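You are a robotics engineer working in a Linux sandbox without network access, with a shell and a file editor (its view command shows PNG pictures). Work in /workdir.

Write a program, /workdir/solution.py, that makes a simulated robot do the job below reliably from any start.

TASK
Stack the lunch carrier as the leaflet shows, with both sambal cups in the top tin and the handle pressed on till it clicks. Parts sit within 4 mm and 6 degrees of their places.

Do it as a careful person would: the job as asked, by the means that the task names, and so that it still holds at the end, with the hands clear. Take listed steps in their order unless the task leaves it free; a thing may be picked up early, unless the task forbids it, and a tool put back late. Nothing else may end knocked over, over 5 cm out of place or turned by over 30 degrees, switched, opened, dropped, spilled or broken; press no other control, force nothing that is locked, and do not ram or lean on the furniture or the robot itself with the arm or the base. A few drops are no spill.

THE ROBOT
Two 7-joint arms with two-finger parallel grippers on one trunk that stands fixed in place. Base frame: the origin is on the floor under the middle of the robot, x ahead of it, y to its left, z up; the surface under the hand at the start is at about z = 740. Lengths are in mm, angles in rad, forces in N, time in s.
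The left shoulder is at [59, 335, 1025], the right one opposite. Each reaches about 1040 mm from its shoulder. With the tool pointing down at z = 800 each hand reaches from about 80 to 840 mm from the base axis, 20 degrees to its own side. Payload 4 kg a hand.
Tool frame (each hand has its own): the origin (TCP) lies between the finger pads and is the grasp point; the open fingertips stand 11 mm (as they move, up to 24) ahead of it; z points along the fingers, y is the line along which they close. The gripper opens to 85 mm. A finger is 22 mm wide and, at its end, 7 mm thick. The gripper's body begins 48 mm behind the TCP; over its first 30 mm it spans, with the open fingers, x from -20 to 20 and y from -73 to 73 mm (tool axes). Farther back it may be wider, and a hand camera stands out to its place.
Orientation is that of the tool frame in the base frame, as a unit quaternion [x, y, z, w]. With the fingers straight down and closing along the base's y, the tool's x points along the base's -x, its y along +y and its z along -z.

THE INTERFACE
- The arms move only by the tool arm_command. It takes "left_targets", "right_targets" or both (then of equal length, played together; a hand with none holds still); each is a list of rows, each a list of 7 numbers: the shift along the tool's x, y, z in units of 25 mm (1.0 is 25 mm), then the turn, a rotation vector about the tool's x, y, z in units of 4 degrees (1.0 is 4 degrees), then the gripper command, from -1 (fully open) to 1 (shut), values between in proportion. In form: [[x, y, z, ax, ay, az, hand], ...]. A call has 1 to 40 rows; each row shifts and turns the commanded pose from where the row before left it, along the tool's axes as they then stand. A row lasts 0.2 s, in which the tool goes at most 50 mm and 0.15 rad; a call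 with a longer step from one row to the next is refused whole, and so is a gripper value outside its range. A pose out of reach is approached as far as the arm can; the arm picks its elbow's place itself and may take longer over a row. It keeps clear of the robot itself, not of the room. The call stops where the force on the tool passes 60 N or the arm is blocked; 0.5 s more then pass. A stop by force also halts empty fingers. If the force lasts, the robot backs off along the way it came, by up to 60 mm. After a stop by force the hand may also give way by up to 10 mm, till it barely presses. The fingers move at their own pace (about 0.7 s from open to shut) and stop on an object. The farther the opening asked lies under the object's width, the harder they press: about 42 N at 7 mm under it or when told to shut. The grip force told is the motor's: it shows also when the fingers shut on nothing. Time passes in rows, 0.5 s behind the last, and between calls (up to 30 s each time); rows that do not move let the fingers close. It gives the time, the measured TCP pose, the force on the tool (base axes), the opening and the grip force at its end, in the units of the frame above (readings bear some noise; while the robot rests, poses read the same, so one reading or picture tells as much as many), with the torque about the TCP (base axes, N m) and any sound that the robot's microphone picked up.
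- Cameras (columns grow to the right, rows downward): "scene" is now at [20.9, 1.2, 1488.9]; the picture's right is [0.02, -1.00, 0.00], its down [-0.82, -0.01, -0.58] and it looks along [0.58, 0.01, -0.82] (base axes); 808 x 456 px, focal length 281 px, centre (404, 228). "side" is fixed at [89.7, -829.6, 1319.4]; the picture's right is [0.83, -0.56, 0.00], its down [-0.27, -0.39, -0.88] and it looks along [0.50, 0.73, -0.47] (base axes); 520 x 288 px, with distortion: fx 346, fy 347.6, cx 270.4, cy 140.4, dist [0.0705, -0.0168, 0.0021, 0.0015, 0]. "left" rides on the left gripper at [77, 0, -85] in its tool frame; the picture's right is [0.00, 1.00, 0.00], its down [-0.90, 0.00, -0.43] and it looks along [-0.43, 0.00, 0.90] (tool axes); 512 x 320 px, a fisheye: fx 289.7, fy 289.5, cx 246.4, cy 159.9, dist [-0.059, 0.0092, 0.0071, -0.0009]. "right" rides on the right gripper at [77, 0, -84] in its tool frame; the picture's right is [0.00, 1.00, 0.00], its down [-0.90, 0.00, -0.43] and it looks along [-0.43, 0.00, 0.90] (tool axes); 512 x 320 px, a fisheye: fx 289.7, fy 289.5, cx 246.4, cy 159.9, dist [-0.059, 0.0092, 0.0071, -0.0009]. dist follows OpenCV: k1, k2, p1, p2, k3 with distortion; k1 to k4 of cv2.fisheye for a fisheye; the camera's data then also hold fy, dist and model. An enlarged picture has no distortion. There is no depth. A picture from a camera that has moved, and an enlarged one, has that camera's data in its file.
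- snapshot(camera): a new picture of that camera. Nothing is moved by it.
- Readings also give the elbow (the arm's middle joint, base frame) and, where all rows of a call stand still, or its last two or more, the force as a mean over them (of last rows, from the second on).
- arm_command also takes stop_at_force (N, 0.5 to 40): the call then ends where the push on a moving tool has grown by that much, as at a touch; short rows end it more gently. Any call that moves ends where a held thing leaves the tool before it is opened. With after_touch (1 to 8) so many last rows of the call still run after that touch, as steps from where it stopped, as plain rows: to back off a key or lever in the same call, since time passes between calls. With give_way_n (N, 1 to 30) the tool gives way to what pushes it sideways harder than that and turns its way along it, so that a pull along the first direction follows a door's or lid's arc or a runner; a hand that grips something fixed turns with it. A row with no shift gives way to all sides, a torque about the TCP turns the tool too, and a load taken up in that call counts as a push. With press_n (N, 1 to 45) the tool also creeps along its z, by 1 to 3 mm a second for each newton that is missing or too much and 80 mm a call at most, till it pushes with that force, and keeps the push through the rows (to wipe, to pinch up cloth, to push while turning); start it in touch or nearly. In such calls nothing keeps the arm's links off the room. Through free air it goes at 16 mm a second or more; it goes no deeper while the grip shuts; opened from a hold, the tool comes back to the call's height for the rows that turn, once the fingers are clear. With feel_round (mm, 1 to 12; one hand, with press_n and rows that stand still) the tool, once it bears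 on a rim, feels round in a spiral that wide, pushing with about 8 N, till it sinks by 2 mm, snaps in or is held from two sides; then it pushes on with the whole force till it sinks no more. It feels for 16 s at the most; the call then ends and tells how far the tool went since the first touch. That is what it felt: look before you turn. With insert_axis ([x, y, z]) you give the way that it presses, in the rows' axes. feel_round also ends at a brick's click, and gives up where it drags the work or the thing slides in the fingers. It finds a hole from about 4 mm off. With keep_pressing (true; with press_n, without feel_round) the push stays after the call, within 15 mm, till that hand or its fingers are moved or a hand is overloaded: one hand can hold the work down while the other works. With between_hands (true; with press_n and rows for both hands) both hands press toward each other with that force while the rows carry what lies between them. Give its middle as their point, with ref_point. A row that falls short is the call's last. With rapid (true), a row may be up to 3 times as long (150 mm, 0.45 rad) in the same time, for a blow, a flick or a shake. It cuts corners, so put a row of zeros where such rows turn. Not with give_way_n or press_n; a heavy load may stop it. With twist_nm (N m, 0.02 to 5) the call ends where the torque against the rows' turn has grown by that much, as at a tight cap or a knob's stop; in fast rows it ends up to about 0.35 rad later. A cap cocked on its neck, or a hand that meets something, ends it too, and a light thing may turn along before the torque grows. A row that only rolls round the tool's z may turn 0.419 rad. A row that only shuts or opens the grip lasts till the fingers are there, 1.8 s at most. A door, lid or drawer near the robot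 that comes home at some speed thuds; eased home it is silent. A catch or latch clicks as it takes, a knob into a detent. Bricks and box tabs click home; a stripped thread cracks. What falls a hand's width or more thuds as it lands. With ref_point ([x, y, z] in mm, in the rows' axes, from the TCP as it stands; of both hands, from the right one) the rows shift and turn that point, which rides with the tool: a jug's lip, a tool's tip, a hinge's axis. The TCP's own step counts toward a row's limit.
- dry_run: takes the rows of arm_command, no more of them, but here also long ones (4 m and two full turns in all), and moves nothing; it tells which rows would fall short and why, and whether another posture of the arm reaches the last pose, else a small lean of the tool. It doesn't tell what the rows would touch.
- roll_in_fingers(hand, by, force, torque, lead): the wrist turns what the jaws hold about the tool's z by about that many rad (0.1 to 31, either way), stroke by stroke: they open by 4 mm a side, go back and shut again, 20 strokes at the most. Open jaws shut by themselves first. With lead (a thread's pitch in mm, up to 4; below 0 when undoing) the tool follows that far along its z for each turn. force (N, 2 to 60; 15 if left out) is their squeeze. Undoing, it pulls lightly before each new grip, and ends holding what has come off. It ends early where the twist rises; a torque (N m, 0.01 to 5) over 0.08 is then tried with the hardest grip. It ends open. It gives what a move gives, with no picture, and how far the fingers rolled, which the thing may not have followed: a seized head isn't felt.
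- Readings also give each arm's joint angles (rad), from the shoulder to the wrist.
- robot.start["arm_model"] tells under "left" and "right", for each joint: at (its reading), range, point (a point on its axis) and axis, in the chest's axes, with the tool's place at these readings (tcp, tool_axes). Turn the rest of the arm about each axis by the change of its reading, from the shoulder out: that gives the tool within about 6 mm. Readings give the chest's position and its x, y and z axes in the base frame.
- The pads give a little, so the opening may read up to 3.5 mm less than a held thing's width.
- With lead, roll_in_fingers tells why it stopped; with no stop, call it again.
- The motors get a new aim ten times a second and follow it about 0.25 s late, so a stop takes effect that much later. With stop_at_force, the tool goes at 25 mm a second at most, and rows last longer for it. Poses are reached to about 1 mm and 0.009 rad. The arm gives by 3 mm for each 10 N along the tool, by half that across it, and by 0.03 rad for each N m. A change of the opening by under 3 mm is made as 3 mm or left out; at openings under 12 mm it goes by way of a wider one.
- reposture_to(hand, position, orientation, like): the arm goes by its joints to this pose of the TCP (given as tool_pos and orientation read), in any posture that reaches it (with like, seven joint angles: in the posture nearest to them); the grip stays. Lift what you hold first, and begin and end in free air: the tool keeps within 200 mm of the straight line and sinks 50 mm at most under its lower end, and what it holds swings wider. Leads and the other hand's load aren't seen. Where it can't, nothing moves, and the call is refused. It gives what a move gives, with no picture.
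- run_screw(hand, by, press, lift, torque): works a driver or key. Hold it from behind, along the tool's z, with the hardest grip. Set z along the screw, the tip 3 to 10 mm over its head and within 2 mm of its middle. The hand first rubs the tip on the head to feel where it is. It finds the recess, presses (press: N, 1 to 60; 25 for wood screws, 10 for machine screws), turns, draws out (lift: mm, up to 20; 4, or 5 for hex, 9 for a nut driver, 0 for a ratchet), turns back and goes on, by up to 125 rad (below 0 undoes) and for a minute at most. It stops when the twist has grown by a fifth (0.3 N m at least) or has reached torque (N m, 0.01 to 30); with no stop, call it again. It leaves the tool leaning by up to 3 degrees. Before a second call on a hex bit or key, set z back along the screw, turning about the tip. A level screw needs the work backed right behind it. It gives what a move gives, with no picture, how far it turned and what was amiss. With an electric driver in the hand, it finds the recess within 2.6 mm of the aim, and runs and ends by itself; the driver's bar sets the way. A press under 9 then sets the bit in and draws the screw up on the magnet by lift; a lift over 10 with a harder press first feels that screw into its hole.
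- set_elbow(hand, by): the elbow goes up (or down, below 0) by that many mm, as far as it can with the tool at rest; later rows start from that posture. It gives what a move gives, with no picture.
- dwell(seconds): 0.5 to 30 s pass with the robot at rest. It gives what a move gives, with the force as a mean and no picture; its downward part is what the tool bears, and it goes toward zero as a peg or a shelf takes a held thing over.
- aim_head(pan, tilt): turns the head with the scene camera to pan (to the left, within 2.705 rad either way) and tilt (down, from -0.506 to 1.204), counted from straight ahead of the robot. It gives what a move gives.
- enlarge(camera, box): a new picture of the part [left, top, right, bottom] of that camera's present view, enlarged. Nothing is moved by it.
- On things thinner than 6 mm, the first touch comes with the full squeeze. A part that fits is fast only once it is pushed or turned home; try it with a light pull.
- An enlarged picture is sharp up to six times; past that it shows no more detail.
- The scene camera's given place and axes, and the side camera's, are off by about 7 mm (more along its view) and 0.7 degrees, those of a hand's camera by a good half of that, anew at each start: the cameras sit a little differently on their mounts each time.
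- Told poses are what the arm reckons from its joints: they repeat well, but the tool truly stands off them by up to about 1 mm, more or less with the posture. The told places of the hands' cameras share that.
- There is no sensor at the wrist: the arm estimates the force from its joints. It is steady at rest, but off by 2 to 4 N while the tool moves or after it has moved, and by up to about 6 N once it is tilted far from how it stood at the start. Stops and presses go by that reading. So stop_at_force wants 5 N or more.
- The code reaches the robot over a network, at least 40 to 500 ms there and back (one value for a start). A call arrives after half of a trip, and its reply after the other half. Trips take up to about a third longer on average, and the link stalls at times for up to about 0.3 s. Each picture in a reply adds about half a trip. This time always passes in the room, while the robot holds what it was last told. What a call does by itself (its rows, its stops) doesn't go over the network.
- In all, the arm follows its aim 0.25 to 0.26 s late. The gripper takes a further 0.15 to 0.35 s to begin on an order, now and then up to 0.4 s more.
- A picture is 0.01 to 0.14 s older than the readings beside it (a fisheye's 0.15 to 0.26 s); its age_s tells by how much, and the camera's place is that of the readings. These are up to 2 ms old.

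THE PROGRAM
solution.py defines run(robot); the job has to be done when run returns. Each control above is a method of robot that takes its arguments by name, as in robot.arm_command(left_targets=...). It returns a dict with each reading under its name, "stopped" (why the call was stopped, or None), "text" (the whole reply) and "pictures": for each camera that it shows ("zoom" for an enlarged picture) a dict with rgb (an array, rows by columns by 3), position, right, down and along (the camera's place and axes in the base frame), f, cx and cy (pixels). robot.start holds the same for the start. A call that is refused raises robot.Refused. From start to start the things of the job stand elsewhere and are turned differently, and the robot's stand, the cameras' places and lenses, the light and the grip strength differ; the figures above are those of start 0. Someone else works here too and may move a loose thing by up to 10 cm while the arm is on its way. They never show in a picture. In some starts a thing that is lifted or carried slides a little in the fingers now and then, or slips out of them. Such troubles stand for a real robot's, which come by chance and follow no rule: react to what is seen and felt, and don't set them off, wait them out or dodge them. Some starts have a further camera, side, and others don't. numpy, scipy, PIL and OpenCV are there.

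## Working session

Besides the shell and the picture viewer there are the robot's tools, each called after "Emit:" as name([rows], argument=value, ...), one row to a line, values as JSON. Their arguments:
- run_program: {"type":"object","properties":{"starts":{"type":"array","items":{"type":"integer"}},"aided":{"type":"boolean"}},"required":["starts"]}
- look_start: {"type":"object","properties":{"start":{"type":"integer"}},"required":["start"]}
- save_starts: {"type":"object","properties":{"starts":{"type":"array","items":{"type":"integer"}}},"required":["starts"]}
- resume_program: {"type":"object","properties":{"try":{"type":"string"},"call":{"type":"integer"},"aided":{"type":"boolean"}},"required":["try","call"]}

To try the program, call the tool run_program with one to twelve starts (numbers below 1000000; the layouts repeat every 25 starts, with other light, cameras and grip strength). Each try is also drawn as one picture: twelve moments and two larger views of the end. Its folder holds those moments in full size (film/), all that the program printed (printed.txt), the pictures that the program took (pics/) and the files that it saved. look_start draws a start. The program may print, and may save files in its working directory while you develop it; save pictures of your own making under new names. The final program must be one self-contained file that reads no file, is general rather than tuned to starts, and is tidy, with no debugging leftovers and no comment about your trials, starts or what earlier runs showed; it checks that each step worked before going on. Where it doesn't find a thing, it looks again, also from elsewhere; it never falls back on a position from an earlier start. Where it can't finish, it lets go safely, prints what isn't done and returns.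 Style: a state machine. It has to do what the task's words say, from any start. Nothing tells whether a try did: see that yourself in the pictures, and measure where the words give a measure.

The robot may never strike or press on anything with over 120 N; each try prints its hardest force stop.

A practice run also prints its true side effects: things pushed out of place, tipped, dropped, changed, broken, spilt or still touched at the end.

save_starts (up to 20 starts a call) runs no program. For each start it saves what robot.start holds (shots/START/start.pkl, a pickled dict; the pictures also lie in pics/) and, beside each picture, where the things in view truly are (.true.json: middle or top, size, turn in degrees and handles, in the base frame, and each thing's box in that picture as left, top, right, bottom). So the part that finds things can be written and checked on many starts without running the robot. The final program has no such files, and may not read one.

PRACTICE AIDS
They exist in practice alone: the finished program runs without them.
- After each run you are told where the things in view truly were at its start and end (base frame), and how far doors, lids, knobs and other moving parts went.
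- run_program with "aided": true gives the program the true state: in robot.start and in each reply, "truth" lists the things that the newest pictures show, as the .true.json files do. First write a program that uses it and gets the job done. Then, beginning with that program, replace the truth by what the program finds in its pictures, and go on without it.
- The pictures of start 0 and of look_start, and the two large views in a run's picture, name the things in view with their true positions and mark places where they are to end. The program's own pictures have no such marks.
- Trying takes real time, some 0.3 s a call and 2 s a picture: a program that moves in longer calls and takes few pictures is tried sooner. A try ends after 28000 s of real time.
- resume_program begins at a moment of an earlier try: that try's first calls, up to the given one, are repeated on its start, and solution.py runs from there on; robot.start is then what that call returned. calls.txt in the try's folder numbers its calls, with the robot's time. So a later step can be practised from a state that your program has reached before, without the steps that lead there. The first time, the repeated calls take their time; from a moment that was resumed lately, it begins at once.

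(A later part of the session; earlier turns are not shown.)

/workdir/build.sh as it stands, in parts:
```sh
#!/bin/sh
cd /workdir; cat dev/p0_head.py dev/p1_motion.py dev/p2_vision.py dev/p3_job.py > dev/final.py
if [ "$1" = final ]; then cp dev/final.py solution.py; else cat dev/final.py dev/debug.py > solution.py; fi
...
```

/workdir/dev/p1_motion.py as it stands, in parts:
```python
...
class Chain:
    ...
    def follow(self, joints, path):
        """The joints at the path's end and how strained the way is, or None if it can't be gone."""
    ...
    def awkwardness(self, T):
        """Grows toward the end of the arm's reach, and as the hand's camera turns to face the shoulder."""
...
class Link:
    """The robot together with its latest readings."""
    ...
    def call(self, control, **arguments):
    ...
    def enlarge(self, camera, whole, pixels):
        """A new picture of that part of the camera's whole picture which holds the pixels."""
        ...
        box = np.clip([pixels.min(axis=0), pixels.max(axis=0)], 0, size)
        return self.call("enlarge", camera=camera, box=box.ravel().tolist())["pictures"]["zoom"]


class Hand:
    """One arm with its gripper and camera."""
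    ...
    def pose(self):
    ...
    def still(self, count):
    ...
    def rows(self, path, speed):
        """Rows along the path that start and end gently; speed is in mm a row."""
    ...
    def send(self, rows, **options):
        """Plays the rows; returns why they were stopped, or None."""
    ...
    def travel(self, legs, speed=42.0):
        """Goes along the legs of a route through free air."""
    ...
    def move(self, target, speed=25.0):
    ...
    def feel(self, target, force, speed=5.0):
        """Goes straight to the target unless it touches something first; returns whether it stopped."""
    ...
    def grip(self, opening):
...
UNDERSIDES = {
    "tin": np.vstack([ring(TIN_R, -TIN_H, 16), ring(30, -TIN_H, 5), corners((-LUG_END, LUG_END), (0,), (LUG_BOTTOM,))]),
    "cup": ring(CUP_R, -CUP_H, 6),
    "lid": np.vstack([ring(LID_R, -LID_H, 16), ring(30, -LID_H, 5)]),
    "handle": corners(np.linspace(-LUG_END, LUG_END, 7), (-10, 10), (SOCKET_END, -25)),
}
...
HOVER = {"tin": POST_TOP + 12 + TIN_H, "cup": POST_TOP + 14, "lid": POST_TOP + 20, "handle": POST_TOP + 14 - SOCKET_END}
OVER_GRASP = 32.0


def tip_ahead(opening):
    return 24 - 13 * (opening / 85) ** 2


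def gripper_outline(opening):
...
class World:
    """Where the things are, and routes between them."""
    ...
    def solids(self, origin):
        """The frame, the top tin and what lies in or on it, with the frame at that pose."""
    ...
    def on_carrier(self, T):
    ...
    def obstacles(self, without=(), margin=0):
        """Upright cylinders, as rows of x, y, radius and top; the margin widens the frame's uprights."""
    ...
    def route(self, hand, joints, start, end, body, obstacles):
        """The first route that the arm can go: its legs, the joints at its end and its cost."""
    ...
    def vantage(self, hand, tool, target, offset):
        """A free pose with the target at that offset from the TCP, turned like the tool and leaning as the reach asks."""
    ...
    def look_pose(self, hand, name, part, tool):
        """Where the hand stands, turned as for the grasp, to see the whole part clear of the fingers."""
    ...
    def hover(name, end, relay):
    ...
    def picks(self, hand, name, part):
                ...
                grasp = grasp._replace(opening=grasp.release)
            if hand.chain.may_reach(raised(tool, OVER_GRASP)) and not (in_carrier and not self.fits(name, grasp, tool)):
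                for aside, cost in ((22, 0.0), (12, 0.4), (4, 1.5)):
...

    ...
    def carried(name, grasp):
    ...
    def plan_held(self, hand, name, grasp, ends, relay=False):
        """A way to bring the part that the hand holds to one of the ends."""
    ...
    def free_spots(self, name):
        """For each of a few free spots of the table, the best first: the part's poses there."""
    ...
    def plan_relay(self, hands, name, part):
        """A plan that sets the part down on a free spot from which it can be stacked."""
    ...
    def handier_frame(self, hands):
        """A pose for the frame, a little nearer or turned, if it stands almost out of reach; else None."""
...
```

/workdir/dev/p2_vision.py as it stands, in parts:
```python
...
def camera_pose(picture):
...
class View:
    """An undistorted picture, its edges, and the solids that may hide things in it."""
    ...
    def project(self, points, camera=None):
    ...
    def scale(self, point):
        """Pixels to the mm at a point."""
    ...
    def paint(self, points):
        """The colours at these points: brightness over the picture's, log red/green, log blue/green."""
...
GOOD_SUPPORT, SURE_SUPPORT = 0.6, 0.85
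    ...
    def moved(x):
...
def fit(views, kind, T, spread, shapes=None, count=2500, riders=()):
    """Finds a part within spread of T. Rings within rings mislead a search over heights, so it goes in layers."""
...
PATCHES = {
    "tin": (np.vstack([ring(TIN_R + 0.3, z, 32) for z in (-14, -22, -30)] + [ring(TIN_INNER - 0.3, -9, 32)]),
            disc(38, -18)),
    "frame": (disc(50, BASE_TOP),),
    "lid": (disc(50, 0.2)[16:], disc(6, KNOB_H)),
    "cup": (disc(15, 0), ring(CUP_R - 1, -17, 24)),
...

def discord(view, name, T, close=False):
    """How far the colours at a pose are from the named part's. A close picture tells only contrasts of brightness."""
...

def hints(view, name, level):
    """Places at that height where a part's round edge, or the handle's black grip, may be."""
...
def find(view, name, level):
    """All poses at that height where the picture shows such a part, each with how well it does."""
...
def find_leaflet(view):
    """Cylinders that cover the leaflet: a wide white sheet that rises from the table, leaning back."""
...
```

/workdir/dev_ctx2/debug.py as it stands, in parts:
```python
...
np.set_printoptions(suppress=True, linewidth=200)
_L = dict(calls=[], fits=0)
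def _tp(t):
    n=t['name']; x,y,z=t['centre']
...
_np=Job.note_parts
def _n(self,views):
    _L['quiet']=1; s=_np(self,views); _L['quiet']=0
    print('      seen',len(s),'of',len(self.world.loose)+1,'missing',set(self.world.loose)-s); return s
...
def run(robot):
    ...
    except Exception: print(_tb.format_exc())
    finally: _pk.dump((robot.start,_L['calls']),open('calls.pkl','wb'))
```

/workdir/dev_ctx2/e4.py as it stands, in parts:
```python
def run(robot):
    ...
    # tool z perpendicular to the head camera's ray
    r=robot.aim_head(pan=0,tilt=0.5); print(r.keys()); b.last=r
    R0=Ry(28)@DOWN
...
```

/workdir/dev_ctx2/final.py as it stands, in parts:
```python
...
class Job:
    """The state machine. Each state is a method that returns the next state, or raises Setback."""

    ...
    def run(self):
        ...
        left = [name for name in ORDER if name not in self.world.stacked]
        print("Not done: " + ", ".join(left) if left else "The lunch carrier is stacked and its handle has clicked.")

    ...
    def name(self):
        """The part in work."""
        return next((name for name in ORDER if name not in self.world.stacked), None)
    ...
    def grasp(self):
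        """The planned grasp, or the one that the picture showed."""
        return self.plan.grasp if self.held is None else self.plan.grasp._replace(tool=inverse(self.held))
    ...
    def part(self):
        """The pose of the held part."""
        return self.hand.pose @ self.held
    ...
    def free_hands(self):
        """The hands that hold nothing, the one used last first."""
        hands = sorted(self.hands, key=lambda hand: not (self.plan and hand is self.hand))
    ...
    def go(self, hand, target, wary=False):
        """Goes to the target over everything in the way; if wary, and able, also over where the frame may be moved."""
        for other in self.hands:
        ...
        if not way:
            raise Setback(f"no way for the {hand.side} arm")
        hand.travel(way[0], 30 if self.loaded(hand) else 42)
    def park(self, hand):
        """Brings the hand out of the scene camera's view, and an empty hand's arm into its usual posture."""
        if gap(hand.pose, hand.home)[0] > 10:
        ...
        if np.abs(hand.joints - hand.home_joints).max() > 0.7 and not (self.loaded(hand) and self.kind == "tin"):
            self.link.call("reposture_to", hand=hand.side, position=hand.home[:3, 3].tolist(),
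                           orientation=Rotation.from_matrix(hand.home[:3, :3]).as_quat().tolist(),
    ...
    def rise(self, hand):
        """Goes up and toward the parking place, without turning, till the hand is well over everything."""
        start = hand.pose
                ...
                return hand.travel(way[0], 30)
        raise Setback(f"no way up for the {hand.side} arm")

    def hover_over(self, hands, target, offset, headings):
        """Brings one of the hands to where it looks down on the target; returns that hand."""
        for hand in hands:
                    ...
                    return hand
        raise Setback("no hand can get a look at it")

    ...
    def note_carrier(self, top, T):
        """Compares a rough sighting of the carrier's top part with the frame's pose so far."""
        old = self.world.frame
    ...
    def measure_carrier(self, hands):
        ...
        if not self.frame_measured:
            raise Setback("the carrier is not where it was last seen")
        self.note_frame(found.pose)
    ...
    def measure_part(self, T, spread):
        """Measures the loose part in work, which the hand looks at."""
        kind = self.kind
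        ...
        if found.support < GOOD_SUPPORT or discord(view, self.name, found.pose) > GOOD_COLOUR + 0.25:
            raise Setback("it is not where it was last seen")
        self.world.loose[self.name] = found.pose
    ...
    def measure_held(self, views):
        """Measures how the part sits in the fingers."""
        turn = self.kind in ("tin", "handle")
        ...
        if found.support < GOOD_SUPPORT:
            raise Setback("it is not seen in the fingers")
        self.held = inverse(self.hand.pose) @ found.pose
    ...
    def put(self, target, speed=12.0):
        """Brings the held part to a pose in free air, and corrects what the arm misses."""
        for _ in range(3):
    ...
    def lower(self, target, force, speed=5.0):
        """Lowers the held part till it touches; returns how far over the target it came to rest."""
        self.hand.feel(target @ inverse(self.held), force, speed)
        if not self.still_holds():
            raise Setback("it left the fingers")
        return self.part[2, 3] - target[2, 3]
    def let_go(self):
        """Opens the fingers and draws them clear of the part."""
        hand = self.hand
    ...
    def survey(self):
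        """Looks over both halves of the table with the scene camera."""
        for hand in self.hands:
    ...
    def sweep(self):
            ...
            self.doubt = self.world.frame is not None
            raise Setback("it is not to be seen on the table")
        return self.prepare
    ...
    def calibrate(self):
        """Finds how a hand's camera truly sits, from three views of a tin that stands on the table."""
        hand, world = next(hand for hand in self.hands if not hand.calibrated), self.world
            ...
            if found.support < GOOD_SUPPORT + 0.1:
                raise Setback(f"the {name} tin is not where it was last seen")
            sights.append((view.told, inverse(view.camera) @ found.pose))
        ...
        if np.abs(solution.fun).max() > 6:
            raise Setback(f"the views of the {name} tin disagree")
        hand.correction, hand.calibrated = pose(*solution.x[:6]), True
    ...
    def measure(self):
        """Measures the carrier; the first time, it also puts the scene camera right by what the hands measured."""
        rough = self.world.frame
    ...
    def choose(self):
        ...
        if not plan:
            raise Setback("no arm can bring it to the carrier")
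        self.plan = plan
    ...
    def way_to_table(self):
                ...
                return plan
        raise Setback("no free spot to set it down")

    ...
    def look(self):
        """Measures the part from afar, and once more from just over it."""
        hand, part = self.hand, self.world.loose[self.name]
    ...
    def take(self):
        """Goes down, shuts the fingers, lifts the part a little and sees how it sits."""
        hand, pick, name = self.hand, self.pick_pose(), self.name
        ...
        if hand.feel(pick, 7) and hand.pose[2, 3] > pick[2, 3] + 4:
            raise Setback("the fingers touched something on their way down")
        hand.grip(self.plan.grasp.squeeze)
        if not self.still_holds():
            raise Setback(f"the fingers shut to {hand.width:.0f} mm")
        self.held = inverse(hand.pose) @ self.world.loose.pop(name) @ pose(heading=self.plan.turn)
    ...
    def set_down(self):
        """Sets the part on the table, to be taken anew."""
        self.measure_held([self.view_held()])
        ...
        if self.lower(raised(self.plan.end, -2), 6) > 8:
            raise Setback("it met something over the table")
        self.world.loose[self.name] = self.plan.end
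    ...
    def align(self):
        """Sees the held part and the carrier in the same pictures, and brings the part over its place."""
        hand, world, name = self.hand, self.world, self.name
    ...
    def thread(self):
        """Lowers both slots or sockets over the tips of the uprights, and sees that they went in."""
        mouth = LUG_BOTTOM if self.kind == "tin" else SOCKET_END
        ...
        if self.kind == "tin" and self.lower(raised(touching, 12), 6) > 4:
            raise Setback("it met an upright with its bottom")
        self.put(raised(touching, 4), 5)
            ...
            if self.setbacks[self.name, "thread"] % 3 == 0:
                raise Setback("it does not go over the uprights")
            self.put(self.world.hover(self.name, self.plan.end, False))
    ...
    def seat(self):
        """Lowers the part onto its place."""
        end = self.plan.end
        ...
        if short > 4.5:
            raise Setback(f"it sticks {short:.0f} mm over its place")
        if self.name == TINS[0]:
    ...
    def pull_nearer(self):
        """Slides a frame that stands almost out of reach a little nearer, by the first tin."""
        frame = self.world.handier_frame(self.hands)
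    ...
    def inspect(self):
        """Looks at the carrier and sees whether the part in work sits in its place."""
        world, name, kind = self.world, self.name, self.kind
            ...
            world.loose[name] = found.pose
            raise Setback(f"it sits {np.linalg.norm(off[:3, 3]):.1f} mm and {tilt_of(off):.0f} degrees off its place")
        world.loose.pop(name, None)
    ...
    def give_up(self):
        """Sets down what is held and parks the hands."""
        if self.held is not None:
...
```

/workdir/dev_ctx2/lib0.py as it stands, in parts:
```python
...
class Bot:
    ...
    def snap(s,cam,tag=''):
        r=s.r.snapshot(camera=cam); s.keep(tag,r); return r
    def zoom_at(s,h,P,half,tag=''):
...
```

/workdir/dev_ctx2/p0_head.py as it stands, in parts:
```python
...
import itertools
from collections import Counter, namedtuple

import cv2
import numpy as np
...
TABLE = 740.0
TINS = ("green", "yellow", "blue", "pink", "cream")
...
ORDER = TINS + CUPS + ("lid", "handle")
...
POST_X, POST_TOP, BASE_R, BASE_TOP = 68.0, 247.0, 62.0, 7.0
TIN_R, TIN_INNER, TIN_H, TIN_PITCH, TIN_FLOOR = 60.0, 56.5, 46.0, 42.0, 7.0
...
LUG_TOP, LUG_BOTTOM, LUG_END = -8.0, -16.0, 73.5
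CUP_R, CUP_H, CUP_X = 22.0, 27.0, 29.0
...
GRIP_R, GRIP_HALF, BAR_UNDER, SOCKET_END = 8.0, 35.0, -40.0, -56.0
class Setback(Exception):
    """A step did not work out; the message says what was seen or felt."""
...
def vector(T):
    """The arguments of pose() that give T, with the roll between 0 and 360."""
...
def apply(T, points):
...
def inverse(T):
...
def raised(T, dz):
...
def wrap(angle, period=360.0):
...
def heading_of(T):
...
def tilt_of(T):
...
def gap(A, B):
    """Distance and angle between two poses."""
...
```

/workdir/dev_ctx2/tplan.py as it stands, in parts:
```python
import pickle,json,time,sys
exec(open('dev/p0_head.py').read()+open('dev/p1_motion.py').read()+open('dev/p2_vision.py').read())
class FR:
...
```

```bash
cd /workdir && python3 - <<'E'
def sub(s,a,b,new):
    i=s.index(a); j=s.index(b,i); return s[:i]+new+s[j:]
def rep(s,a,b):
    assert s.count(a)==1,(s.count(a),a); return s.replace(a,b)
s=open('dev/p2_vision.py').read(); o=open('dev_ctx2/p2_vision.py').read()
s=sub(s,'def discord(','def hints(',o[o.index('def discord('):o.index('def hints(')]+'''def shows_knob(view, T):
    """Tells the lid from an open tin, whose rim is as wide, by the dark knob on the bright plate."""
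    plate, knob = (np.median(view.paint(apply(T, patch))[:, 0]) for patch in PATCHES["lid"])
    return plate - knob > 0.7


''')
open('dev/p2_vision.py','w').write(s)
E
cat > dev/p3_job.py <<'E'


# ---------------------------------------------------------------- the job

class Job:
    """The state machine. Each state is a method that returns the next state, or raises Setback."""

    PATIENCE = 8    # setbacks with one part before the job is given up

    def __init__(self, robot):
        self.link = Link(robot)
        self.hands = [Hand(self.link, "left"), Hand(self.link, "right")]
        self.world = World()
        self.scene = None                   # the scene camera's whole picture
        self.scene_correction = np.eye(4)
        self.landmarks = []                 # places as the scene camera told them, and as a hand measured them
        self.first_leaflet = set()
        self.anchor = None                  # the frame's pose when a hand last measured it
        self.frame_measured = False
        self.plan = None
        self.held = None                    # the pose of the held part in the tool's frame
        self.lost_at = None                 # where the part in work was let go, or looked for in vain
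        self.clicked = False
        self.setbacks = Counter()           # for each part
        self.tries = Counter()              # for each step of the present hold

    def run(self):
        state = self.begin
        while state:
            try:
                state = state()
            except Setback as setback:
                print(f"{self.name or 'end'}, {state.__name__}: {setback}")
                self.setbacks[self.name] += 1
                if state in (self.give_up, self.finish):
                    break
                state = self.recover if self.setbacks[self.name] <= self.PATIENCE else self.give_up
        left = [name for name in ORDER if name not in self.world.stacked]
        print("Not done: " + ", ".join(left) if left else "The lunch carrier is stacked and its handle has clicked.")

    # ------------------------------------------------------------ what is in work

    @property
    def name(self):
        """The part in work."""
        return next((name for name in ORDER if name not in self.world.stacked), None)

    @property
    def kind(self):
        return kind_of(self.name)

    @property
    def hand(self):
        return self.plan.hand

    @property
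    def grasp(self):
        """The planned grasp, or the one that the picture showed."""
        return self.plan.grasp if self.held is None else self.plan.grasp._replace(tool=inverse(self.held))

    @property
    def part(self):
        """The pose of the held part."""
        return self.hand.pose @ self.held

    def loaded(self, hand):
        return self.held is not None and hand is self.hand

    def free_hands(self):
        """The hands that hold nothing, the one used last first."""
        hands = sorted(self.hands, key=lambda hand: not (self.plan and hand is self.hand))
        return [hand for hand in hands if not self.loaded(hand)]

    def still_holds(self):
        return abs(self.hand.width - self.plan.grasp.width) < (2.3 if self.kind in ("tin", "cup") else 4)

    # ------------------------------------------------------------ moving

    def way_to(self, hand, target, margin=0):
        if self.loaded(hand):
            body = self.world.carried(self.name, self.grasp)
        else:
            body = gripper_outline(max(hand.opening, hand.width))
        return self.world.route(hand, hand.joints, hand.pose, target, body, self.world.obstacles(margin=margin))

    def go(self, hand, target, wary=False):
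        """Goes to the target over everything in the way; if wary, and able, also over where the frame may be moved."""
        for other in self.hands:
            if other is not hand and gap(other.pose, other.home)[0] > 30:
                self.park(other)
        way = wary and self.way_to(hand, target, 100) or self.way_to(hand, target)
        if not way:
            raise Setback(f"no way for the {hand.side} arm")
        hand.travel(way[0], 30 if self.loaded(hand) else 42)

    def park(self, hand):
        """Brings the hand out of the scene camera's view, and an empty hand's arm into its usual posture."""
        if self.loaded(hand):
            upright = pose(*hand.home[:3, 3], heading_of(hand.home), *vector(hand.pose)[4:])
            way = self.way_to(hand, upright) or self.kind != "tin" and self.way_to(hand, hand.home)
            return hand.travel(way[0], 30) if way else self.rise(hand)
        if gap(hand.pose, hand.home)[0] > 10:
            way = self.way_to(hand, hand.home)
            hand.travel(way[0]) if way else self.rise(hand)
        if hand.home_joints is None:
            hand.home_joints = hand.joints
        if np.abs(hand.joints - hand.home_joints).max() > 0.7 or gap(hand.pose, hand.home)[0] > 30:
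            self.link.call("reposture_to", hand=hand.side, position=hand.home[:3, 3].tolist(),
                           orientation=Rotation.from_matrix(hand.home[:3, :3]).as_quat().tolist(),
                           like=hand.home_joints.tolist())

    def rise(self, hand):
        """Goes up and toward the parking place, without turning, till the hand is well over everything."""
        start = hand.pose
        for share in (0, 0.25, 0.5, 0.75):
            target = start.copy()
            target[:3, 3] += share * (hand.home[:3, 3] - start[:3, 3])
            target[2, 3] = max(start[2, 3], TABLE + POST_TOP + (170 if abs(start[2, 2]) < 0.5 else 130))
            way = self.way_to(hand, target)
            if way:
                return hand.travel(way[0], 30)
        raise Setback(f"no way up for the {hand.side} arm")

    def hover_over(self, hands, target, offset, headings):
        """Brings one of the hands to where it looks down on the target; returns that hand."""
        for hand in hands:
            turns = sorted(headings, key=lambda heading: abs(wrap(heading - heading_of(hand.pose))))
            for heading in turns:
                T = self.world.vantage(hand, pose(heading=heading, roll=180), target, offset)
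                if hand.chain.awkwardness(T) < 0.9 and self.way_to(hand, T):
                    hand.opening = 85.0
                    self.go(hand, T)
                    return hand
        raise Setback("no hand can get a look at it")

    def put(self, target, speed=12.0):
        """Brings the held part to a pose in free air, and corrects what the arm misses."""
        for _ in range(3):
            self.hand.move(target @ inverse(self.held), speed)
            off = vector(inverse(target) @ self.part)
            if np.all(np.abs(wrap(off)) < (0.4, 0.9, 1.5, 0.6, 1, 1)):
                break

    def lower(self, target, force, speed=5.0):
        """Lowers the held part till it touches; returns how far over the target it came to rest."""
        self.hand.feel(target @ inverse(self.held), force, speed)
        if not self.still_holds():
            raise Setback("it left the fingers")
        return self.part[2, 3] - target[2, 3]

    def let_go(self):
        """Opens the fingers and draws them clear of the part."""
        hand = self.hand
        self.lost_at, self.held = hand.pose[:2, 3], None
        hand.grip(self.plan.grasp.release)
        level = abs(hand.pose[2, 2]) < 0.5
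        hand.move(hand.pose @ pose(z=-70) if level else raised(hand.pose, OVER_GRASP), 12)

    # ------------------------------------------------------------ seeing

    def note_parts(self, views, carrier):
        """Notes where the pictures show the loose parts and, if asked, the carrier; returns the names of those seen."""
        world, taken, seen = self.world, [], set()
        wanted = [name for name in ORDER if name not in world.stacked and (name != self.name or self.held is None)]
        levels = {name.split()[0]: resting(name, 0, 0)[2, 3] for name in wanted}
        top, at = world.top()
        if carrier:
            levels[top] = TABLE + at[2, 3]
        finds = [(quality, sort, T) for sort, level in levels.items() for view in views
                 for quality, T in find(view, sort, level) if self.plausible(view, T, sort == top)]
        for _, sort, T in sorted(finds, key=lambda found: -found[0]):
            names = [name for name in wanted + [top] if name.split()[0] == sort and name not in seen]
            radius = CUP_R if sort == "cup" else 20 if sort == "handle" else TIN_R
            if not names or any(np.linalg.norm(T[:2, 3] - at) < 0.8 * (radius + other) for at, other in taken):
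                continue
            name = min(names, key=lambda name: gap(world.loose[name], T)[0] if name in world.loose else 1000)
            seen.add(name)
            taken.append((T[:2, 3], radius))
            if name == top:
                self.note_carrier(top, T)
            else:
                world.loose[name] = T
                world.known_table.append(T[:2, 3])
        return seen

    def plausible(self, view, T, is_carrier):
        """The carrier is never far from where it was measured, and nothing is seen through its top."""
        if self.anchor is None:
            return True
        if is_carrier:
            return np.linalg.norm(T[:2, 3] - self.anchor[:2, 3]) < 170
        top = (self.world.frame @ self.world.top()[1])[:3, 3]
        return np.linalg.norm(view.project(T[:3, 3]) - view.project(top)) > 35 * view.scale(top)

    def note_carrier(self, top, T):
        """Compares a rough sighting of the carrier's top part with the frame's pose so far."""
        old = self.world.frame
        heading = heading_of(old if top == "lid" else T)
        if (not self.frame_measured or np.linalg.norm(T[:2, 3] - old[:2, 3]) > 15
                or abs(wrap(heading - heading_of(old), 180)) > 15):
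            self.world.frame, self.frame_measured = self.like_anchor(pose(*T[:2, 3], TABLE, heading)), False

    def like_anchor(self, frame):
        """The frame's two ends are alike; this keeps which is which."""
        flipped = self.anchor is not None and abs(wrap(heading_of(frame) - heading_of(self.anchor))) > 90
        return frame @ pose(heading=180 * flipped)

    def fit_top(self, views, frame, spread, turn):
        """Finds the frame's pose by the carrier's top part."""
        top, at = self.world.top()
        found = fit(views, kind_of(top), frame @ at, (spread, spread, 0, turn * (top != "lid"), 0, 0),
                    riders=self.world.solids(inverse(at)))
        return found._replace(pose=found.pose @ inverse(at))

    def fit_tips(self, views, frame, turn):
        """Refines the frame's pose by the tips of its uprights."""
        return fit(views, "frame", frame, (3, 3, 0, turn, 0, 0), ["tips"], 1200, self.world.solids(np.eye(4)))

    def view_carrier(self):
        """A picture of the carrier from above."""
        frame = self.world.frame
        hand = self.hover_over(self.free_hands(), apply(frame, [0, 0, POST_TOP]), (28, 0, 72),
                               heading_of(frame) + np.arange(0, 360, 45))
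        return hand.view(apply(frame, np.vstack([ring(80, POST_TOP), ring(70, 0)])))

    def measure_carrier(self, view):
        """Measures the frame, and how its top part sits in it; returns whether the picture shows both."""
        world, (name, at) = self.world, self.world.top()
        starts = [(0, 5, 3)] + [(heading, 20, 15) for heading in (0, 30, -30, 60, -60, 90)]
        for heading, spread, turn in starts:
            top = self.fit_top([view], world.frame @ pose(heading=heading), spread, turn)
            if top.support > GOOD_SUPPORT + 0.1 and (name != "lid" or shows_knob(view, top.pose @ at)):
                tips = self.fit_tips([view], top.pose, turn if name == "lid" else 2.5)
                if tips.support > GOOD_SUPPORT - 0.15:
                    if name in world.stacked:
                        world.stacked[name] = inverse(tips.pose) @ top.pose @ at
                    world.frame = self.anchor = self.like_anchor(tips.pose)
                    self.frame_measured = True
                    return True
        return False

    def measure_part(self, T, spread):
        """Measures the loose part in work, which the hand looks at."""
        kind, world = self.kind, self.world
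        in_carrier = world.on_carrier(T)
        turn = spread * (kind in ("tin", "handle"))
        view = self.hand.view(apply(T, outline_of(kind) * 1.1), world.solids(world.frame))
        if kind == "handle":
            spreads = spread, 2, spread, 3, turn, 1
        else:
            spreads = spread, spread, 2 + 3 * in_carrier, turn, 5 * in_carrier, 5 * in_carrier
        found = fit([view], kind, T, spreads)
        if found.support < GOOD_SUPPORT + 0.1 * (kind == "tin") or kind == "lid" and not shows_knob(view, found.pose):
            self.lost_at = world.loose.pop(self.name)[:2, 3]
            raise Setback("it is not where it was last seen")
        world.loose[self.name] = found.pose
        return found.pose

    def view_held(self, more=()):
        """A picture of the held part, and of more points."""
        return self.hand.view(np.vstack([apply(self.part, outline_of(self.kind)), *more]))

    def measure_held(self, views):
        """Measures how the part sits in the fingers."""
        turn, best = self.kind in ("tin", "handle"), None
        for spread in (4, 10, 18):
            found = fit(views, self.kind, self.part, (spread, spread, spread, spread * turn, spread, spread))
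            if best is None or found.support > best.support + 0.05:
                best = found
            if best.support > SURE_SUPPORT - 0.05:
                break
        if best.support < GOOD_SUPPORT:
            raise Setback("it is not seen in the fingers")
        self.held = inverse(self.hand.pose) @ best.pose

    # ------------------------------------------------------------ states: finding the things

    def begin(self):
        self.link.call("aim_head", pan=0, tilt=0.9)
        return self.survey

    def survey(self):
        """Looks over both halves of the table with the scene camera."""
        world = self.world
        for hand in self.hands:
            self.park(hand)
        if self.scene is None:
            self.scene = self.link.call("snapshot", camera="scene")["pictures"]["scene"]
        whole = View(self.scene)
        halves = [whole.project(corners((280, 1000), (-130 * sign, 740 * sign), (TABLE, TABLE + 50))) for sign in (1, -1)]
        views = [View(self.link.enlarge("scene", self.scene, pixels), self.scene_correction) for pixels in halves]
        if len(world.stacked) < 3:
            leaflet = find_leaflet(views[0]) | find_leaflet(views[1])
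            world.leaflet = self.first_leaflet | leaflet
            if self.frame_measured and not self.first_leaflet:
                self.first_leaflet = leaflet
        self.note_parts(views, carrier=True)
        if world.frame is None:
            return self.sweep
        if self.held is None and self.name not in world.loose:
            return self.inspect if self.plan else self.sweep
        if self.held is None and self.lost_at is not None:
            if np.linalg.norm(world.loose[self.name][:2, 3] - self.lost_at) < 10:
                return self.sweep
        return self.prepare

    def sweep(self):
        """Looks over the table with the hands' cameras, from where the part in work was lost outward."""
        world, start = self.world, (500, 0) if self.lost_at is None else self.lost_at
        spots = corners((500, 740), (-470, -150, 150, 470), (TABLE,))
        missing = {self.name} | ({"frame"} if world.frame is None else set())
        for spot in sorted(spots, key=lambda spot: np.linalg.norm(spot[:2] - start)):
            hands = sorted(self.hands, key=lambda hand: -hand.sign * spot[1])
            try:
                hand = self.hover_over(hands, spot, (-20, 0, 310), range(0, 360, 45))
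            except Setback:
                continue
            missing -= self.note_parts([hand.view(apply(pose(*spot), ring(330, 0)))], carrier="frame" in missing)
            if not missing:
                break
        if world.frame is None or self.name not in world.loose:
            raise Setback("it is not to be seen on the table" if self.name in missing else "the frame is not to be seen")
        return self.prepare

    def prepare(self):
        self.lost_at = None
        if not all(hand.calibrated for hand in self.hands):
            return self.calibrate
        return self.choose if self.frame_measured else self.measure

    def calibrate(self):
        """Finds how a hand's camera truly sits, from three views of a tin that stands on the table."""
        hand, world = next(hand for hand in self.hands if not hand.calibrated), self.world

        def bother(name):
            at = world.loose[name][:2, 3]
            return np.linalg.norm(at - (500, 300 * hand.sign)) + 2 * max(0, 260 - np.linalg.norm(at - world.frame[:2, 3]))

        tins = sorted((name for name in TINS if name in world.loose), key=bother)
        name = tins[self.setbacks[self.name] // 2 % len(tins)]
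        rough = tin = world.loose[name]
        away = tin[:3, 3] - hand.chain.shoulder
        sights = []
        for turn, offset in ((-90, (40, 0, 140)), (0, (30, 0, 250)), (90, (40, 0, 140))):
            heading = np.degrees(np.arctan2(away[1], away[0])) + turn * hand.sign
            self.hover_over([hand], tin[:3, 3], offset, [heading])
            view = hand.view(apply(tin, ring(90, 0)))
            found = fit([view], "tin", tin, (20 if sights else 36, 20 if sights else 36, 21, 10, 1, 1), count=4000)
            found = fit([view], "tin", found.pose, (2, 2, 4, 2, 3, 3))
            if found.support < SURE_SUPPORT - 0.07:
                raise Setback(f"the {name} tin is not where it was last seen")
            sights.append((view.told, inverse(view.camera) @ found.pose))
            tin = resting(name, *found.pose[:2, 3], heading_of(found.pose))

        def residuals(x):
            true = inverse(tin @ pose(x[6], x[7], 0, x[8]))
            offs = [wrap(vector(true @ told @ pose(*x[:6]) @ seen)) for told, seen in sights]
            return np.r_[(np.array(offs) / (0.4, 0.4, 0.7, 0.4, 0.6, 0.6)).ravel(), x[:6] / (3, 3, 6, 0.35, 0.35, 0.35)]

        solution = least_squares(residuals, np.zeros(9))
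        if np.abs(solution.fun).max() > 6:
            raise Setback(f"the views of the {name} tin disagree")
        hand.correction, hand.calibrated = pose(*solution.x[:6]), True
        world.loose[name] = tin @ pose(*solution.x[6:8], 0, solution.x[8])
        self.landmarks.append((rough[:3, 3], world.loose[name][:3, 3]))
        return self.prepare

    def measure(self):
        """Measures the carrier; the first time, it also puts the scene camera right by what the hands measured."""
        rough = self.world.frame
        if not self.measure_carrier(self.view_carrier()):
            raise Setback("the carrier is not where it was last seen")
        if not self.landmarks:
            return self.choose
        told, true = np.array(self.landmarks + [(rough[:3, 3], self.world.frame[:3, 3])]).transpose(1, 0, 2)
        camera = camera_pose(self.scene)

        def bearings(points, x):
            local = apply(inverse(camera @ pose(*x)), points)
            return local[:, :2] / local[:, 2:]

        def residuals(x):
            return np.r_[400 * (bearings(true, x) - bearings(told, np.zeros(6))).ravel(), x / (6, 6, 12, 0.7, 0.7, 0.7)]

        self.scene_correction = pose(*least_squares(residuals, np.zeros(6), loss="soft_l1").x)
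        self.landmarks = []
        return self.survey

    # ------------------------------------------------------------ states: one part

    def choose(self):
        """Plans the next move of the part in work. A hold that has failed twice is given up for a new one."""
        world, name = self.world, self.name
        if self.held is not None:
            self.tries["carry"] += 1
            plan = self.tries["carry"] == 1 and world.plan_held(self.hand, name, self.grasp, world.ends(name))
            self.plan = plan or self.way_to_table()
            return self.carry
        for hand in self.hands:
            self.park(hand)
        part = world.loose[name]
        plan = world.plan(self.hands, name, part, world.ends(name)) or world.plan_relay(self.hands, name, part)
        if not plan:
            raise Setback("no arm can bring it to the carrier")
        self.plan, self.tries = plan, Counter()
        return self.look

    def way_to_table(self):
        for ends in self.world.free_spots(self.name):
            plan = self.world.plan_held(self.hand, self.name, self.grasp, ends, relay=True)
            if plan:
                return plan
        raise Setback("no free spot to set it down")

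    def pick_pose(self):
        return self.world.loose[self.name] @ pose(heading=self.plan.turn) @ self.plan.grasp.tool

    def look(self):
        """Measures the part from afar, and once more from just over it."""
        hand, part = self.hand, self.world.loose[self.name]
        hand.opening = self.plan.grasp.opening
        self.go(hand, self.world.look_pose(hand, self.name, part, self.pick_pose()))
        part = self.measure_part(part, 14)
        self.go(hand, raised(self.pick_pose(), OVER_GRASP))
        self.measure_part(part, 4)
        return self.take

    def take(self):
        """Goes down, shuts the fingers, lifts the part a little and sees how it sits."""
        hand, pick = self.hand, self.pick_pose()
        hand.move(raised(pick, OVER_GRASP), 12)
        if hand.feel(pick, 7) and hand.pose[2, 3] > pick[2, 3] + 4:
            raise Setback("the fingers touched something on their way down")
        hand.grip(self.plan.grasp.squeeze)
        if not self.still_holds():
            raise Setback(f"the fingers shut to {hand.width:.0f} mm")
        self.held = inverse(hand.pose) @ self.world.loose.pop(self.name) @ pose(heading=self.plan.turn)
        hand.move(raised(hand.pose, 20), 8)
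        self.measure_held([self.view_held()])
        return self.carry

    def carry(self):
        over = self.world.hover(self.name, self.plan.end, self.plan.relay)
        self.go(self.hand, over @ self.grasp.tool, wary=not self.plan.relay)
        if not self.still_holds():
            raise Setback("it left the fingers")
        return self.set_down if self.plan.relay else self.align

    def set_down(self):
        """Sets the part on the table, to be taken anew."""
        self.measure_held([self.view_held()])
        self.put(raised(self.plan.end, 25))
        if self.lower(raised(self.plan.end, -2), 6) > 8:
            raise Setback("it met something over the table")
        self.world.loose[self.name] = self.plan.end
        self.let_go()
        self.lost_at = None
        return self.survey

    def align(self):
        """Sees the held part and the carrier in the same pictures, and brings the part over its place."""
        hand, world = self.hand, self.world
        seat, threads = inverse(world.frame) @ self.plan.end, self.kind in ("tin", "handle")
        if self.kind == "lid":
            toward_camera = (hand.pose @ hand.mount)[:2, 3] - self.part[:2, 3]
            aside = pose(*toward_camera * -45 / np.linalg.norm(toward_camera)) @ hand.pose
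            if hand.chain.follow(hand.joints, line(hand.pose, aside)):
                hand.move(aside, 12)
        views = [self.view_held([] if self.kind == "tin" else [apply(world.frame @ world.top()[1], ring(TIN_R, 0))])]
        if threads:
            tips = apply(world.frame, corners((-POST_X, POST_X), (0,), (POST_TOP,)))
            tip = tips[np.argmax(apply(inverse(hand.pose), tips)[:, 0])]
            views.append(hand.view(tip + corners((-4, 4), (-4, 4), (-15, 45))))
        self.measure_held(views)
        for view in views:
            view.solids.append((self.kind, self.part))
        found = self.fit_top(views[:1], world.frame, 4, 0)
        if threads and found.support > GOOD_SUPPORT:
            found = self.fit_tips(views[1:], found.pose, 0)
        if found.support < GOOD_SUPPORT - 0.15 * threads:
            self.frame_measured = False
            raise Setback("the carrier is not where it was last seen")
        world.frame = found.pose
        self.plan = self.plan._replace(end=world.frame @ seat)
        self.put(world.hover(self.name, self.plan.end, False))
        return self.thread if threads else self.seat

    def thread(self):
        """Lowers both slots or sockets over the tips of the uprights, and sees that they went in."""
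        mouth = LUG_BOTTOM if self.kind == "tin" else SOCKET_END
        touching = raised(self.plan.end, TABLE + POST_TOP - mouth - self.plan.end[2, 3])
        if self.kind == "tin" and self.lower(raised(touching, 12), 6) > 4:
            raise Setback("it met an upright with its bottom")
        self.put(raised(touching, 4), 5)
        before = self.held
        short = self.lower(raised(touching, -7), 6, 2.5)
        self.measure_held([self.view_held()])
        if short > 3 or max(gap(before, self.held)) > 2.5:
            self.hand.move(raised(self.hand.pose, 20), 8)
            self.tries["thread"] += 1
            if self.tries["thread"] % 3 == 0:
                raise Setback("it does not go over the uprights")
            self.put(self.world.hover(self.name, self.plan.end, False))
            return self.align
        self.held = before
        return self.seat

    def seat(self):
        """Lowers the part onto its place."""
        end = self.plan.end
        if self.part[2, 3] > end[2, 3] + 20 and self.lower(raised(end, 10), 8) < 3:
            self.put(raised(end, 8), 5)
        short = self.lower(raised(end, -2.5), 7, 2.5) - 2.5
        if short > 4.5:
            raise Setback(f"it sticks {short:.0f} mm over its place")
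        if self.name == TINS[0]:
            return self.pull_nearer
        return self.press if self.kind == "handle" else self.release

    def pull_nearer(self):
        """Slides a frame that stands almost out of reach a little nearer, by the first tin."""
        frame = self.world.handier_frame(self.hands)
        if frame is not None:
            end = frame @ inverse(self.world.frame) @ self.plan.end
            if self.hand.chain.follow(self.hand.joints, line(self.hand.pose, end @ inverse(self.held))):
                self.hand.move(raised(end, 1) @ inverse(self.held), 4)
                self.plan = self.plan._replace(end=end)
                self.world.frame, self.frame_measured = frame, False
        return self.release

    def press(self):
        """Presses the handle down, harder each time, once more after it has clicked, and takes the load off again."""
        hand = self.hand
        self.link.heard = ""
        for depth in (9, 14, 19, 23, 26):
            last = "snap" in self.link.heard
            start, pressed = hand.pose, raised(hand.pose, -depth)
            if hand.send(hand.rows(line(start, pressed), 3) + hand.still(3) + hand.rows(line(pressed, start), 3)) or last:
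                break
        self.clicked = self.clicked or "snap" in self.link.heard
        return self.release

    def release(self):
        self.let_go()
        return self.inspect

    def inspect(self):
        """Looks at the carrier and sees whether the part in work sits in its place."""
        world, name, kind = self.world, self.name, self.kind
        world.stacked[name] = world.place(name)
        try:
            if kind == "handle" and abs(self.hand.pose[2, 2]) < 0.5:
                view, seen = self.hand.view(apply(world.frame @ seat_of(name), outline_of(kind))), True
            else:
                view = self.view_carrier()
                seen = self.measure_carrier(view)
        finally:
            del world.stacked[name]
        if not (seen or self.measure_carrier(view) or kind in ("tin", "lid") and self.frame_measured):
            self.frame_measured = False
            raise Setback("the carrier is not where it was last seen")
        view.solids += world.solids(world.frame)
        place, turn = world.frame @ world.place(name), kind in ("tin", "handle")
        searches = [(3, 3, 3, 3 * turn, 1, 1), (10, 10, 14, 8 * turn, 8, 8)]
        for spread in searches + [(6, 6, POST_TOP - world.place(name)[2, 3] + 21, 4, 8, 8)] * (kind == "tin"):
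            found = fit([view], kind, place, spread)
            if found.support > GOOD_SUPPORT + 0.15:
                break
        if found.support < GOOD_SUPPORT + 0.1 * (kind != "handle") or kind == "lid" and not shows_knob(view, found.pose):
            print(f"{name}, inspect: it is not seen in the carrier")
            return self.sweep
        off = inverse(place) @ found.pose
        if np.linalg.norm(off[:2, 3]) > 3.5 or abs(off[2, 3]) > 3.3 or tilt_of(off) > (10 if kind == "cup" else 4):
            world.loose[name] = found.pose
            raise Setback(f"it sits {np.linalg.norm(off[:3, 3]):.1f} mm and {tilt_of(off):.0f} degrees off its place")
        if kind == "handle" and not self.clicked:
            world.loose[name] = found.pose
            raise Setback("it has not clicked")
        world.stacked[name], self.lost_at = world.place(name) @ pose(*off[:2, 3]), None
        return self.survey if self.name else self.finish

    # ------------------------------------------------------------ states: ending and setbacks

    def finish(self):
        for hand in self.hands:
            self.park(hand)
        return None

    def recover(self):
        """Opens fingers that have shut on nothing, and looks at everything anew."""
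        if self.plan and self.hand.opening == self.plan.grasp.squeeze and (self.held is None or not self.still_holds()):
            self.let_go()
        return self.survey

    def give_up(self):
        """Sets down what is held and parks the hands."""
        if self.held is not None:
            if self.still_holds():
                self.plan = self.way_to_table()
                self.go(self.hand, self.world.hover(self.name, self.plan.end, True) @ self.grasp.tool)
                self.lower(raised(self.plan.end, -2), 6)
            self.let_go()
        return self.finish


def run(robot):
    Job(robot).run()
E
python3 - <<'E'
s=open('/workdir/dev/p1_motion.py').read()
s=s.replace('''def tip_ahead(opening):''','''def outline_of(kind):
    return np.vstack([UNDERSIDES[kind], UNDERSIDES[kind] * (1, 1, 0)])


def tip_ahead(opening):''')
open('/workdir/dev/p1_motion.py','w').write(s)
s=open('/workdir/dev/debug.py').read()
s=s.replace("def _n(self,views):\n    _L['quiet']=1; s=_np(self,views)","def _n(self,views,carrier):\n    _L['quiet']=1; s=_np(self,views,carrier)")
s=s.replace("    finally: _pk.dump((robot.start,_L['calls']),open('calls.pkl','wb'))","    finally: _pk.dump((robot.start,_L['calls']),open('calls.pkl','wb')); print('\\n'*3+'-'*1500)")
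open('/workdir/dev/debug.py','w').write(s)
E
./build.sh
```

```text
1642 dev/final.py
```

```bash
cd /workdir && python3 - <<'E'
def rep(s,a,b):
    assert s.count(a)==1,(s.count(a),a); return s.replace(a,b)
s=open('dev/p3_job.py').read()
s=rep(s,'''                    if name in world.stacked:
                        world.stacked[name] = inverse(tips.pose) @ top.pose @ at
                    world.frame = self.anchor = self.like_anchor(tips.pose)
                    self.frame_measured = True
''','''                    world.frame = self.anchor = self.like_anchor(tips.pose)
                    self.frame_measured = True
                    if name in world.stacked:
                        sits = vector(inverse(world.frame) @ top.pose @ at)
                        world.stacked[name] = pose(*sits[:3], wrap(sits[3], 180))
''')
s=rep(s,'''        off = inverse(place) @ found.pose
''','''        off, self.lost_at = inverse(place) @ found.pose, None
''')
s=rep(s,'''world.stacked[name], self.lost_at = world.place(name) @ pose(*off[:2, 3]), None''','''world.stacked[name] = world.place(name) @ pose(*off[:2, 3], 0, heading_of(off))''')
s=rep(s,'''        level = abs(hand.pose[2, 2]) < 0.5
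        hand.move(hand.pose @ pose(z=-70) if level else raised(hand.pose, OVER_GRASP), 12)
''','''        hand.move(backed(hand.pose), 12)
''')
s=rep(s,"(170 if abs(start[2, 2]) < 0.5 else 130)","(170 if is_level(start) else 130)")
s=rep(s,'kind == "handle" and abs(self.hand.pose[2, 2]) < 0.5','kind == "handle" and is_level(self.hand.pose)')
s=rep(s,"self.go(hand, raised(self.pick_pose(), OVER_GRASP))","self.go(hand, backed(self.pick_pose()))")
s=rep(s,'''        hand.move(raised(pick, OVER_GRASP), 12)
        if hand.feel(pick, 7) and hand.pose[2, 3] > pick[2, 3] + 4:
            raise Setback("the fingers touched something on their way down")''','''        hand.move(backed(pick), 12)
        if hand.feel(pick, 7) and gap(hand.pose, pick)[0] > 4:
            raise Setback("the fingers touched something on their way to it")''')
s=rep(s,'''        self.measure_held([self.view_held()])
        self.put(raised(self.plan.end, 25))''','''        with suppress(Setback):
            self.measure_held([self.view_held()])
        self.put(raised(self.plan.end, 25))''')
open('dev/p3_job.py','w').write(s)
s=open('dev/p0_head.py').read()
s=rep(s,"from collections import Counter, namedtuple\n","from collections import Counter, namedtuple\nfrom contextlib import suppress\n")
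open('dev/p0_head.py','w').write(s)
s=open('dev/p1_motion.py').read()
s=rep(s,"OVER_GRASP = 32.0\n","")
s=rep(s,'''def tip_ahead(opening):''','''def is_level(tool):
    return abs(tool[2, 2]) < 0.5


def backed(tool):
    """Where the tool stands just before a grasp and just after it."""
    return tool @ pose(z=-70) if is_level(tool) else raised(tool, 32)


def tip_ahead(opening):''')
s=rep(s,"raised(tool, OVER_GRASP)","backed(tool)")
s=rep(s,"raised(pick, OVER_GRASP)","backed(pick)")
open('dev/p1_motion.py','w').write(s)
s=open('dev/debug.py').read()
s=rep(s,"print('\\n'*3+'-'*1500)","print('-'*2000); print('t',round(_L['calls'][-1][2].get('time',0)),'calls',len(_L['calls'])); print('\\n'.join(_L['notes'][-8:]))")
s=rep(s,"_L = dict(calls=[], fits=0)\n","""_L = dict(calls=[], fits=0, notes=[])
_print=print
def print(*a):
    t=str(a[0])
    if t[:1] not in ' [-' and len(a)==1: _L['notes'].append(t[-110:])
    _print(*a)
""")
s=s.replace("print('\\n'.join(_L['notes'][-8:]))","_print('\\n'.join(_L['notes'][-8:]))")
open('dev/debug.py','w').write(s)
E
grep -n OVER_GRASP dev/p*.py; ./build.sh; python3 dev/tplan.py 0 'range(0,25,6)' | tail
```

```text
1652 dev/final.py
Traceback (most recent call last):
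  File "/workdir/dev/tplan.py", line 43, in <module>
    goto(link,w,h,w.look_pose(h,n,w.loose[n],pick),gripper_outline(p.grasp.opening)); goto(link,w,h,raised(pick,OVER_GRASP),gripper_outline(p.grasp.opening)); straight(link,h,pick)
                                                                                                                ^^^^^^^^^^
NameError: name 'OVER_GRASP' is not defined
```

```bash
cd /workdir && sed -i 's/raised(pick,OVER_GRASP)/backed(pick)/; s/OVER_GRASP/32/g' dev/tplan.py; python3 dev/tplan.py 0 'range(0,25,6)' | tail
```

```text
0: gr=l0.3 ye=l0.1 bl=l0.0 pi=l0.1 cr=l0.0 cu=r1.4 cu=r1.8 li=r1.0 ha>l2.1 ha=r0.4 2s
6: gr=r2.0 ye=l1.1 bl=l0.9 pi=l0.9 cr=l1.3 cu=r3.0 cu=r2.7 li=r1.4 ha=l0.4 2s
12: gr=r0.1 ye=l0.1 bl=r0.1 pi=l0.1 cr=l0.1 cu=r0.4 cu>r1.3 cu=l0.1 li=r0.3 ha=l2.7! 2s
18: gr=r0.1 ye=l0.1 bl=r0.3 pi=l0.1 cr=l0.1 cu=r0.8 cu=r0.8 li>r3.5 li=l0.2 ha=l0.6 12s
24: gr=r1.5 [[-28. -20.   0.]] ye=l1.0 bl=r0.4 pi=l1.8 cr=r0.5 cu=r1.4 cu=r0.8 li=r0.5 ha=l1.0 2s
```

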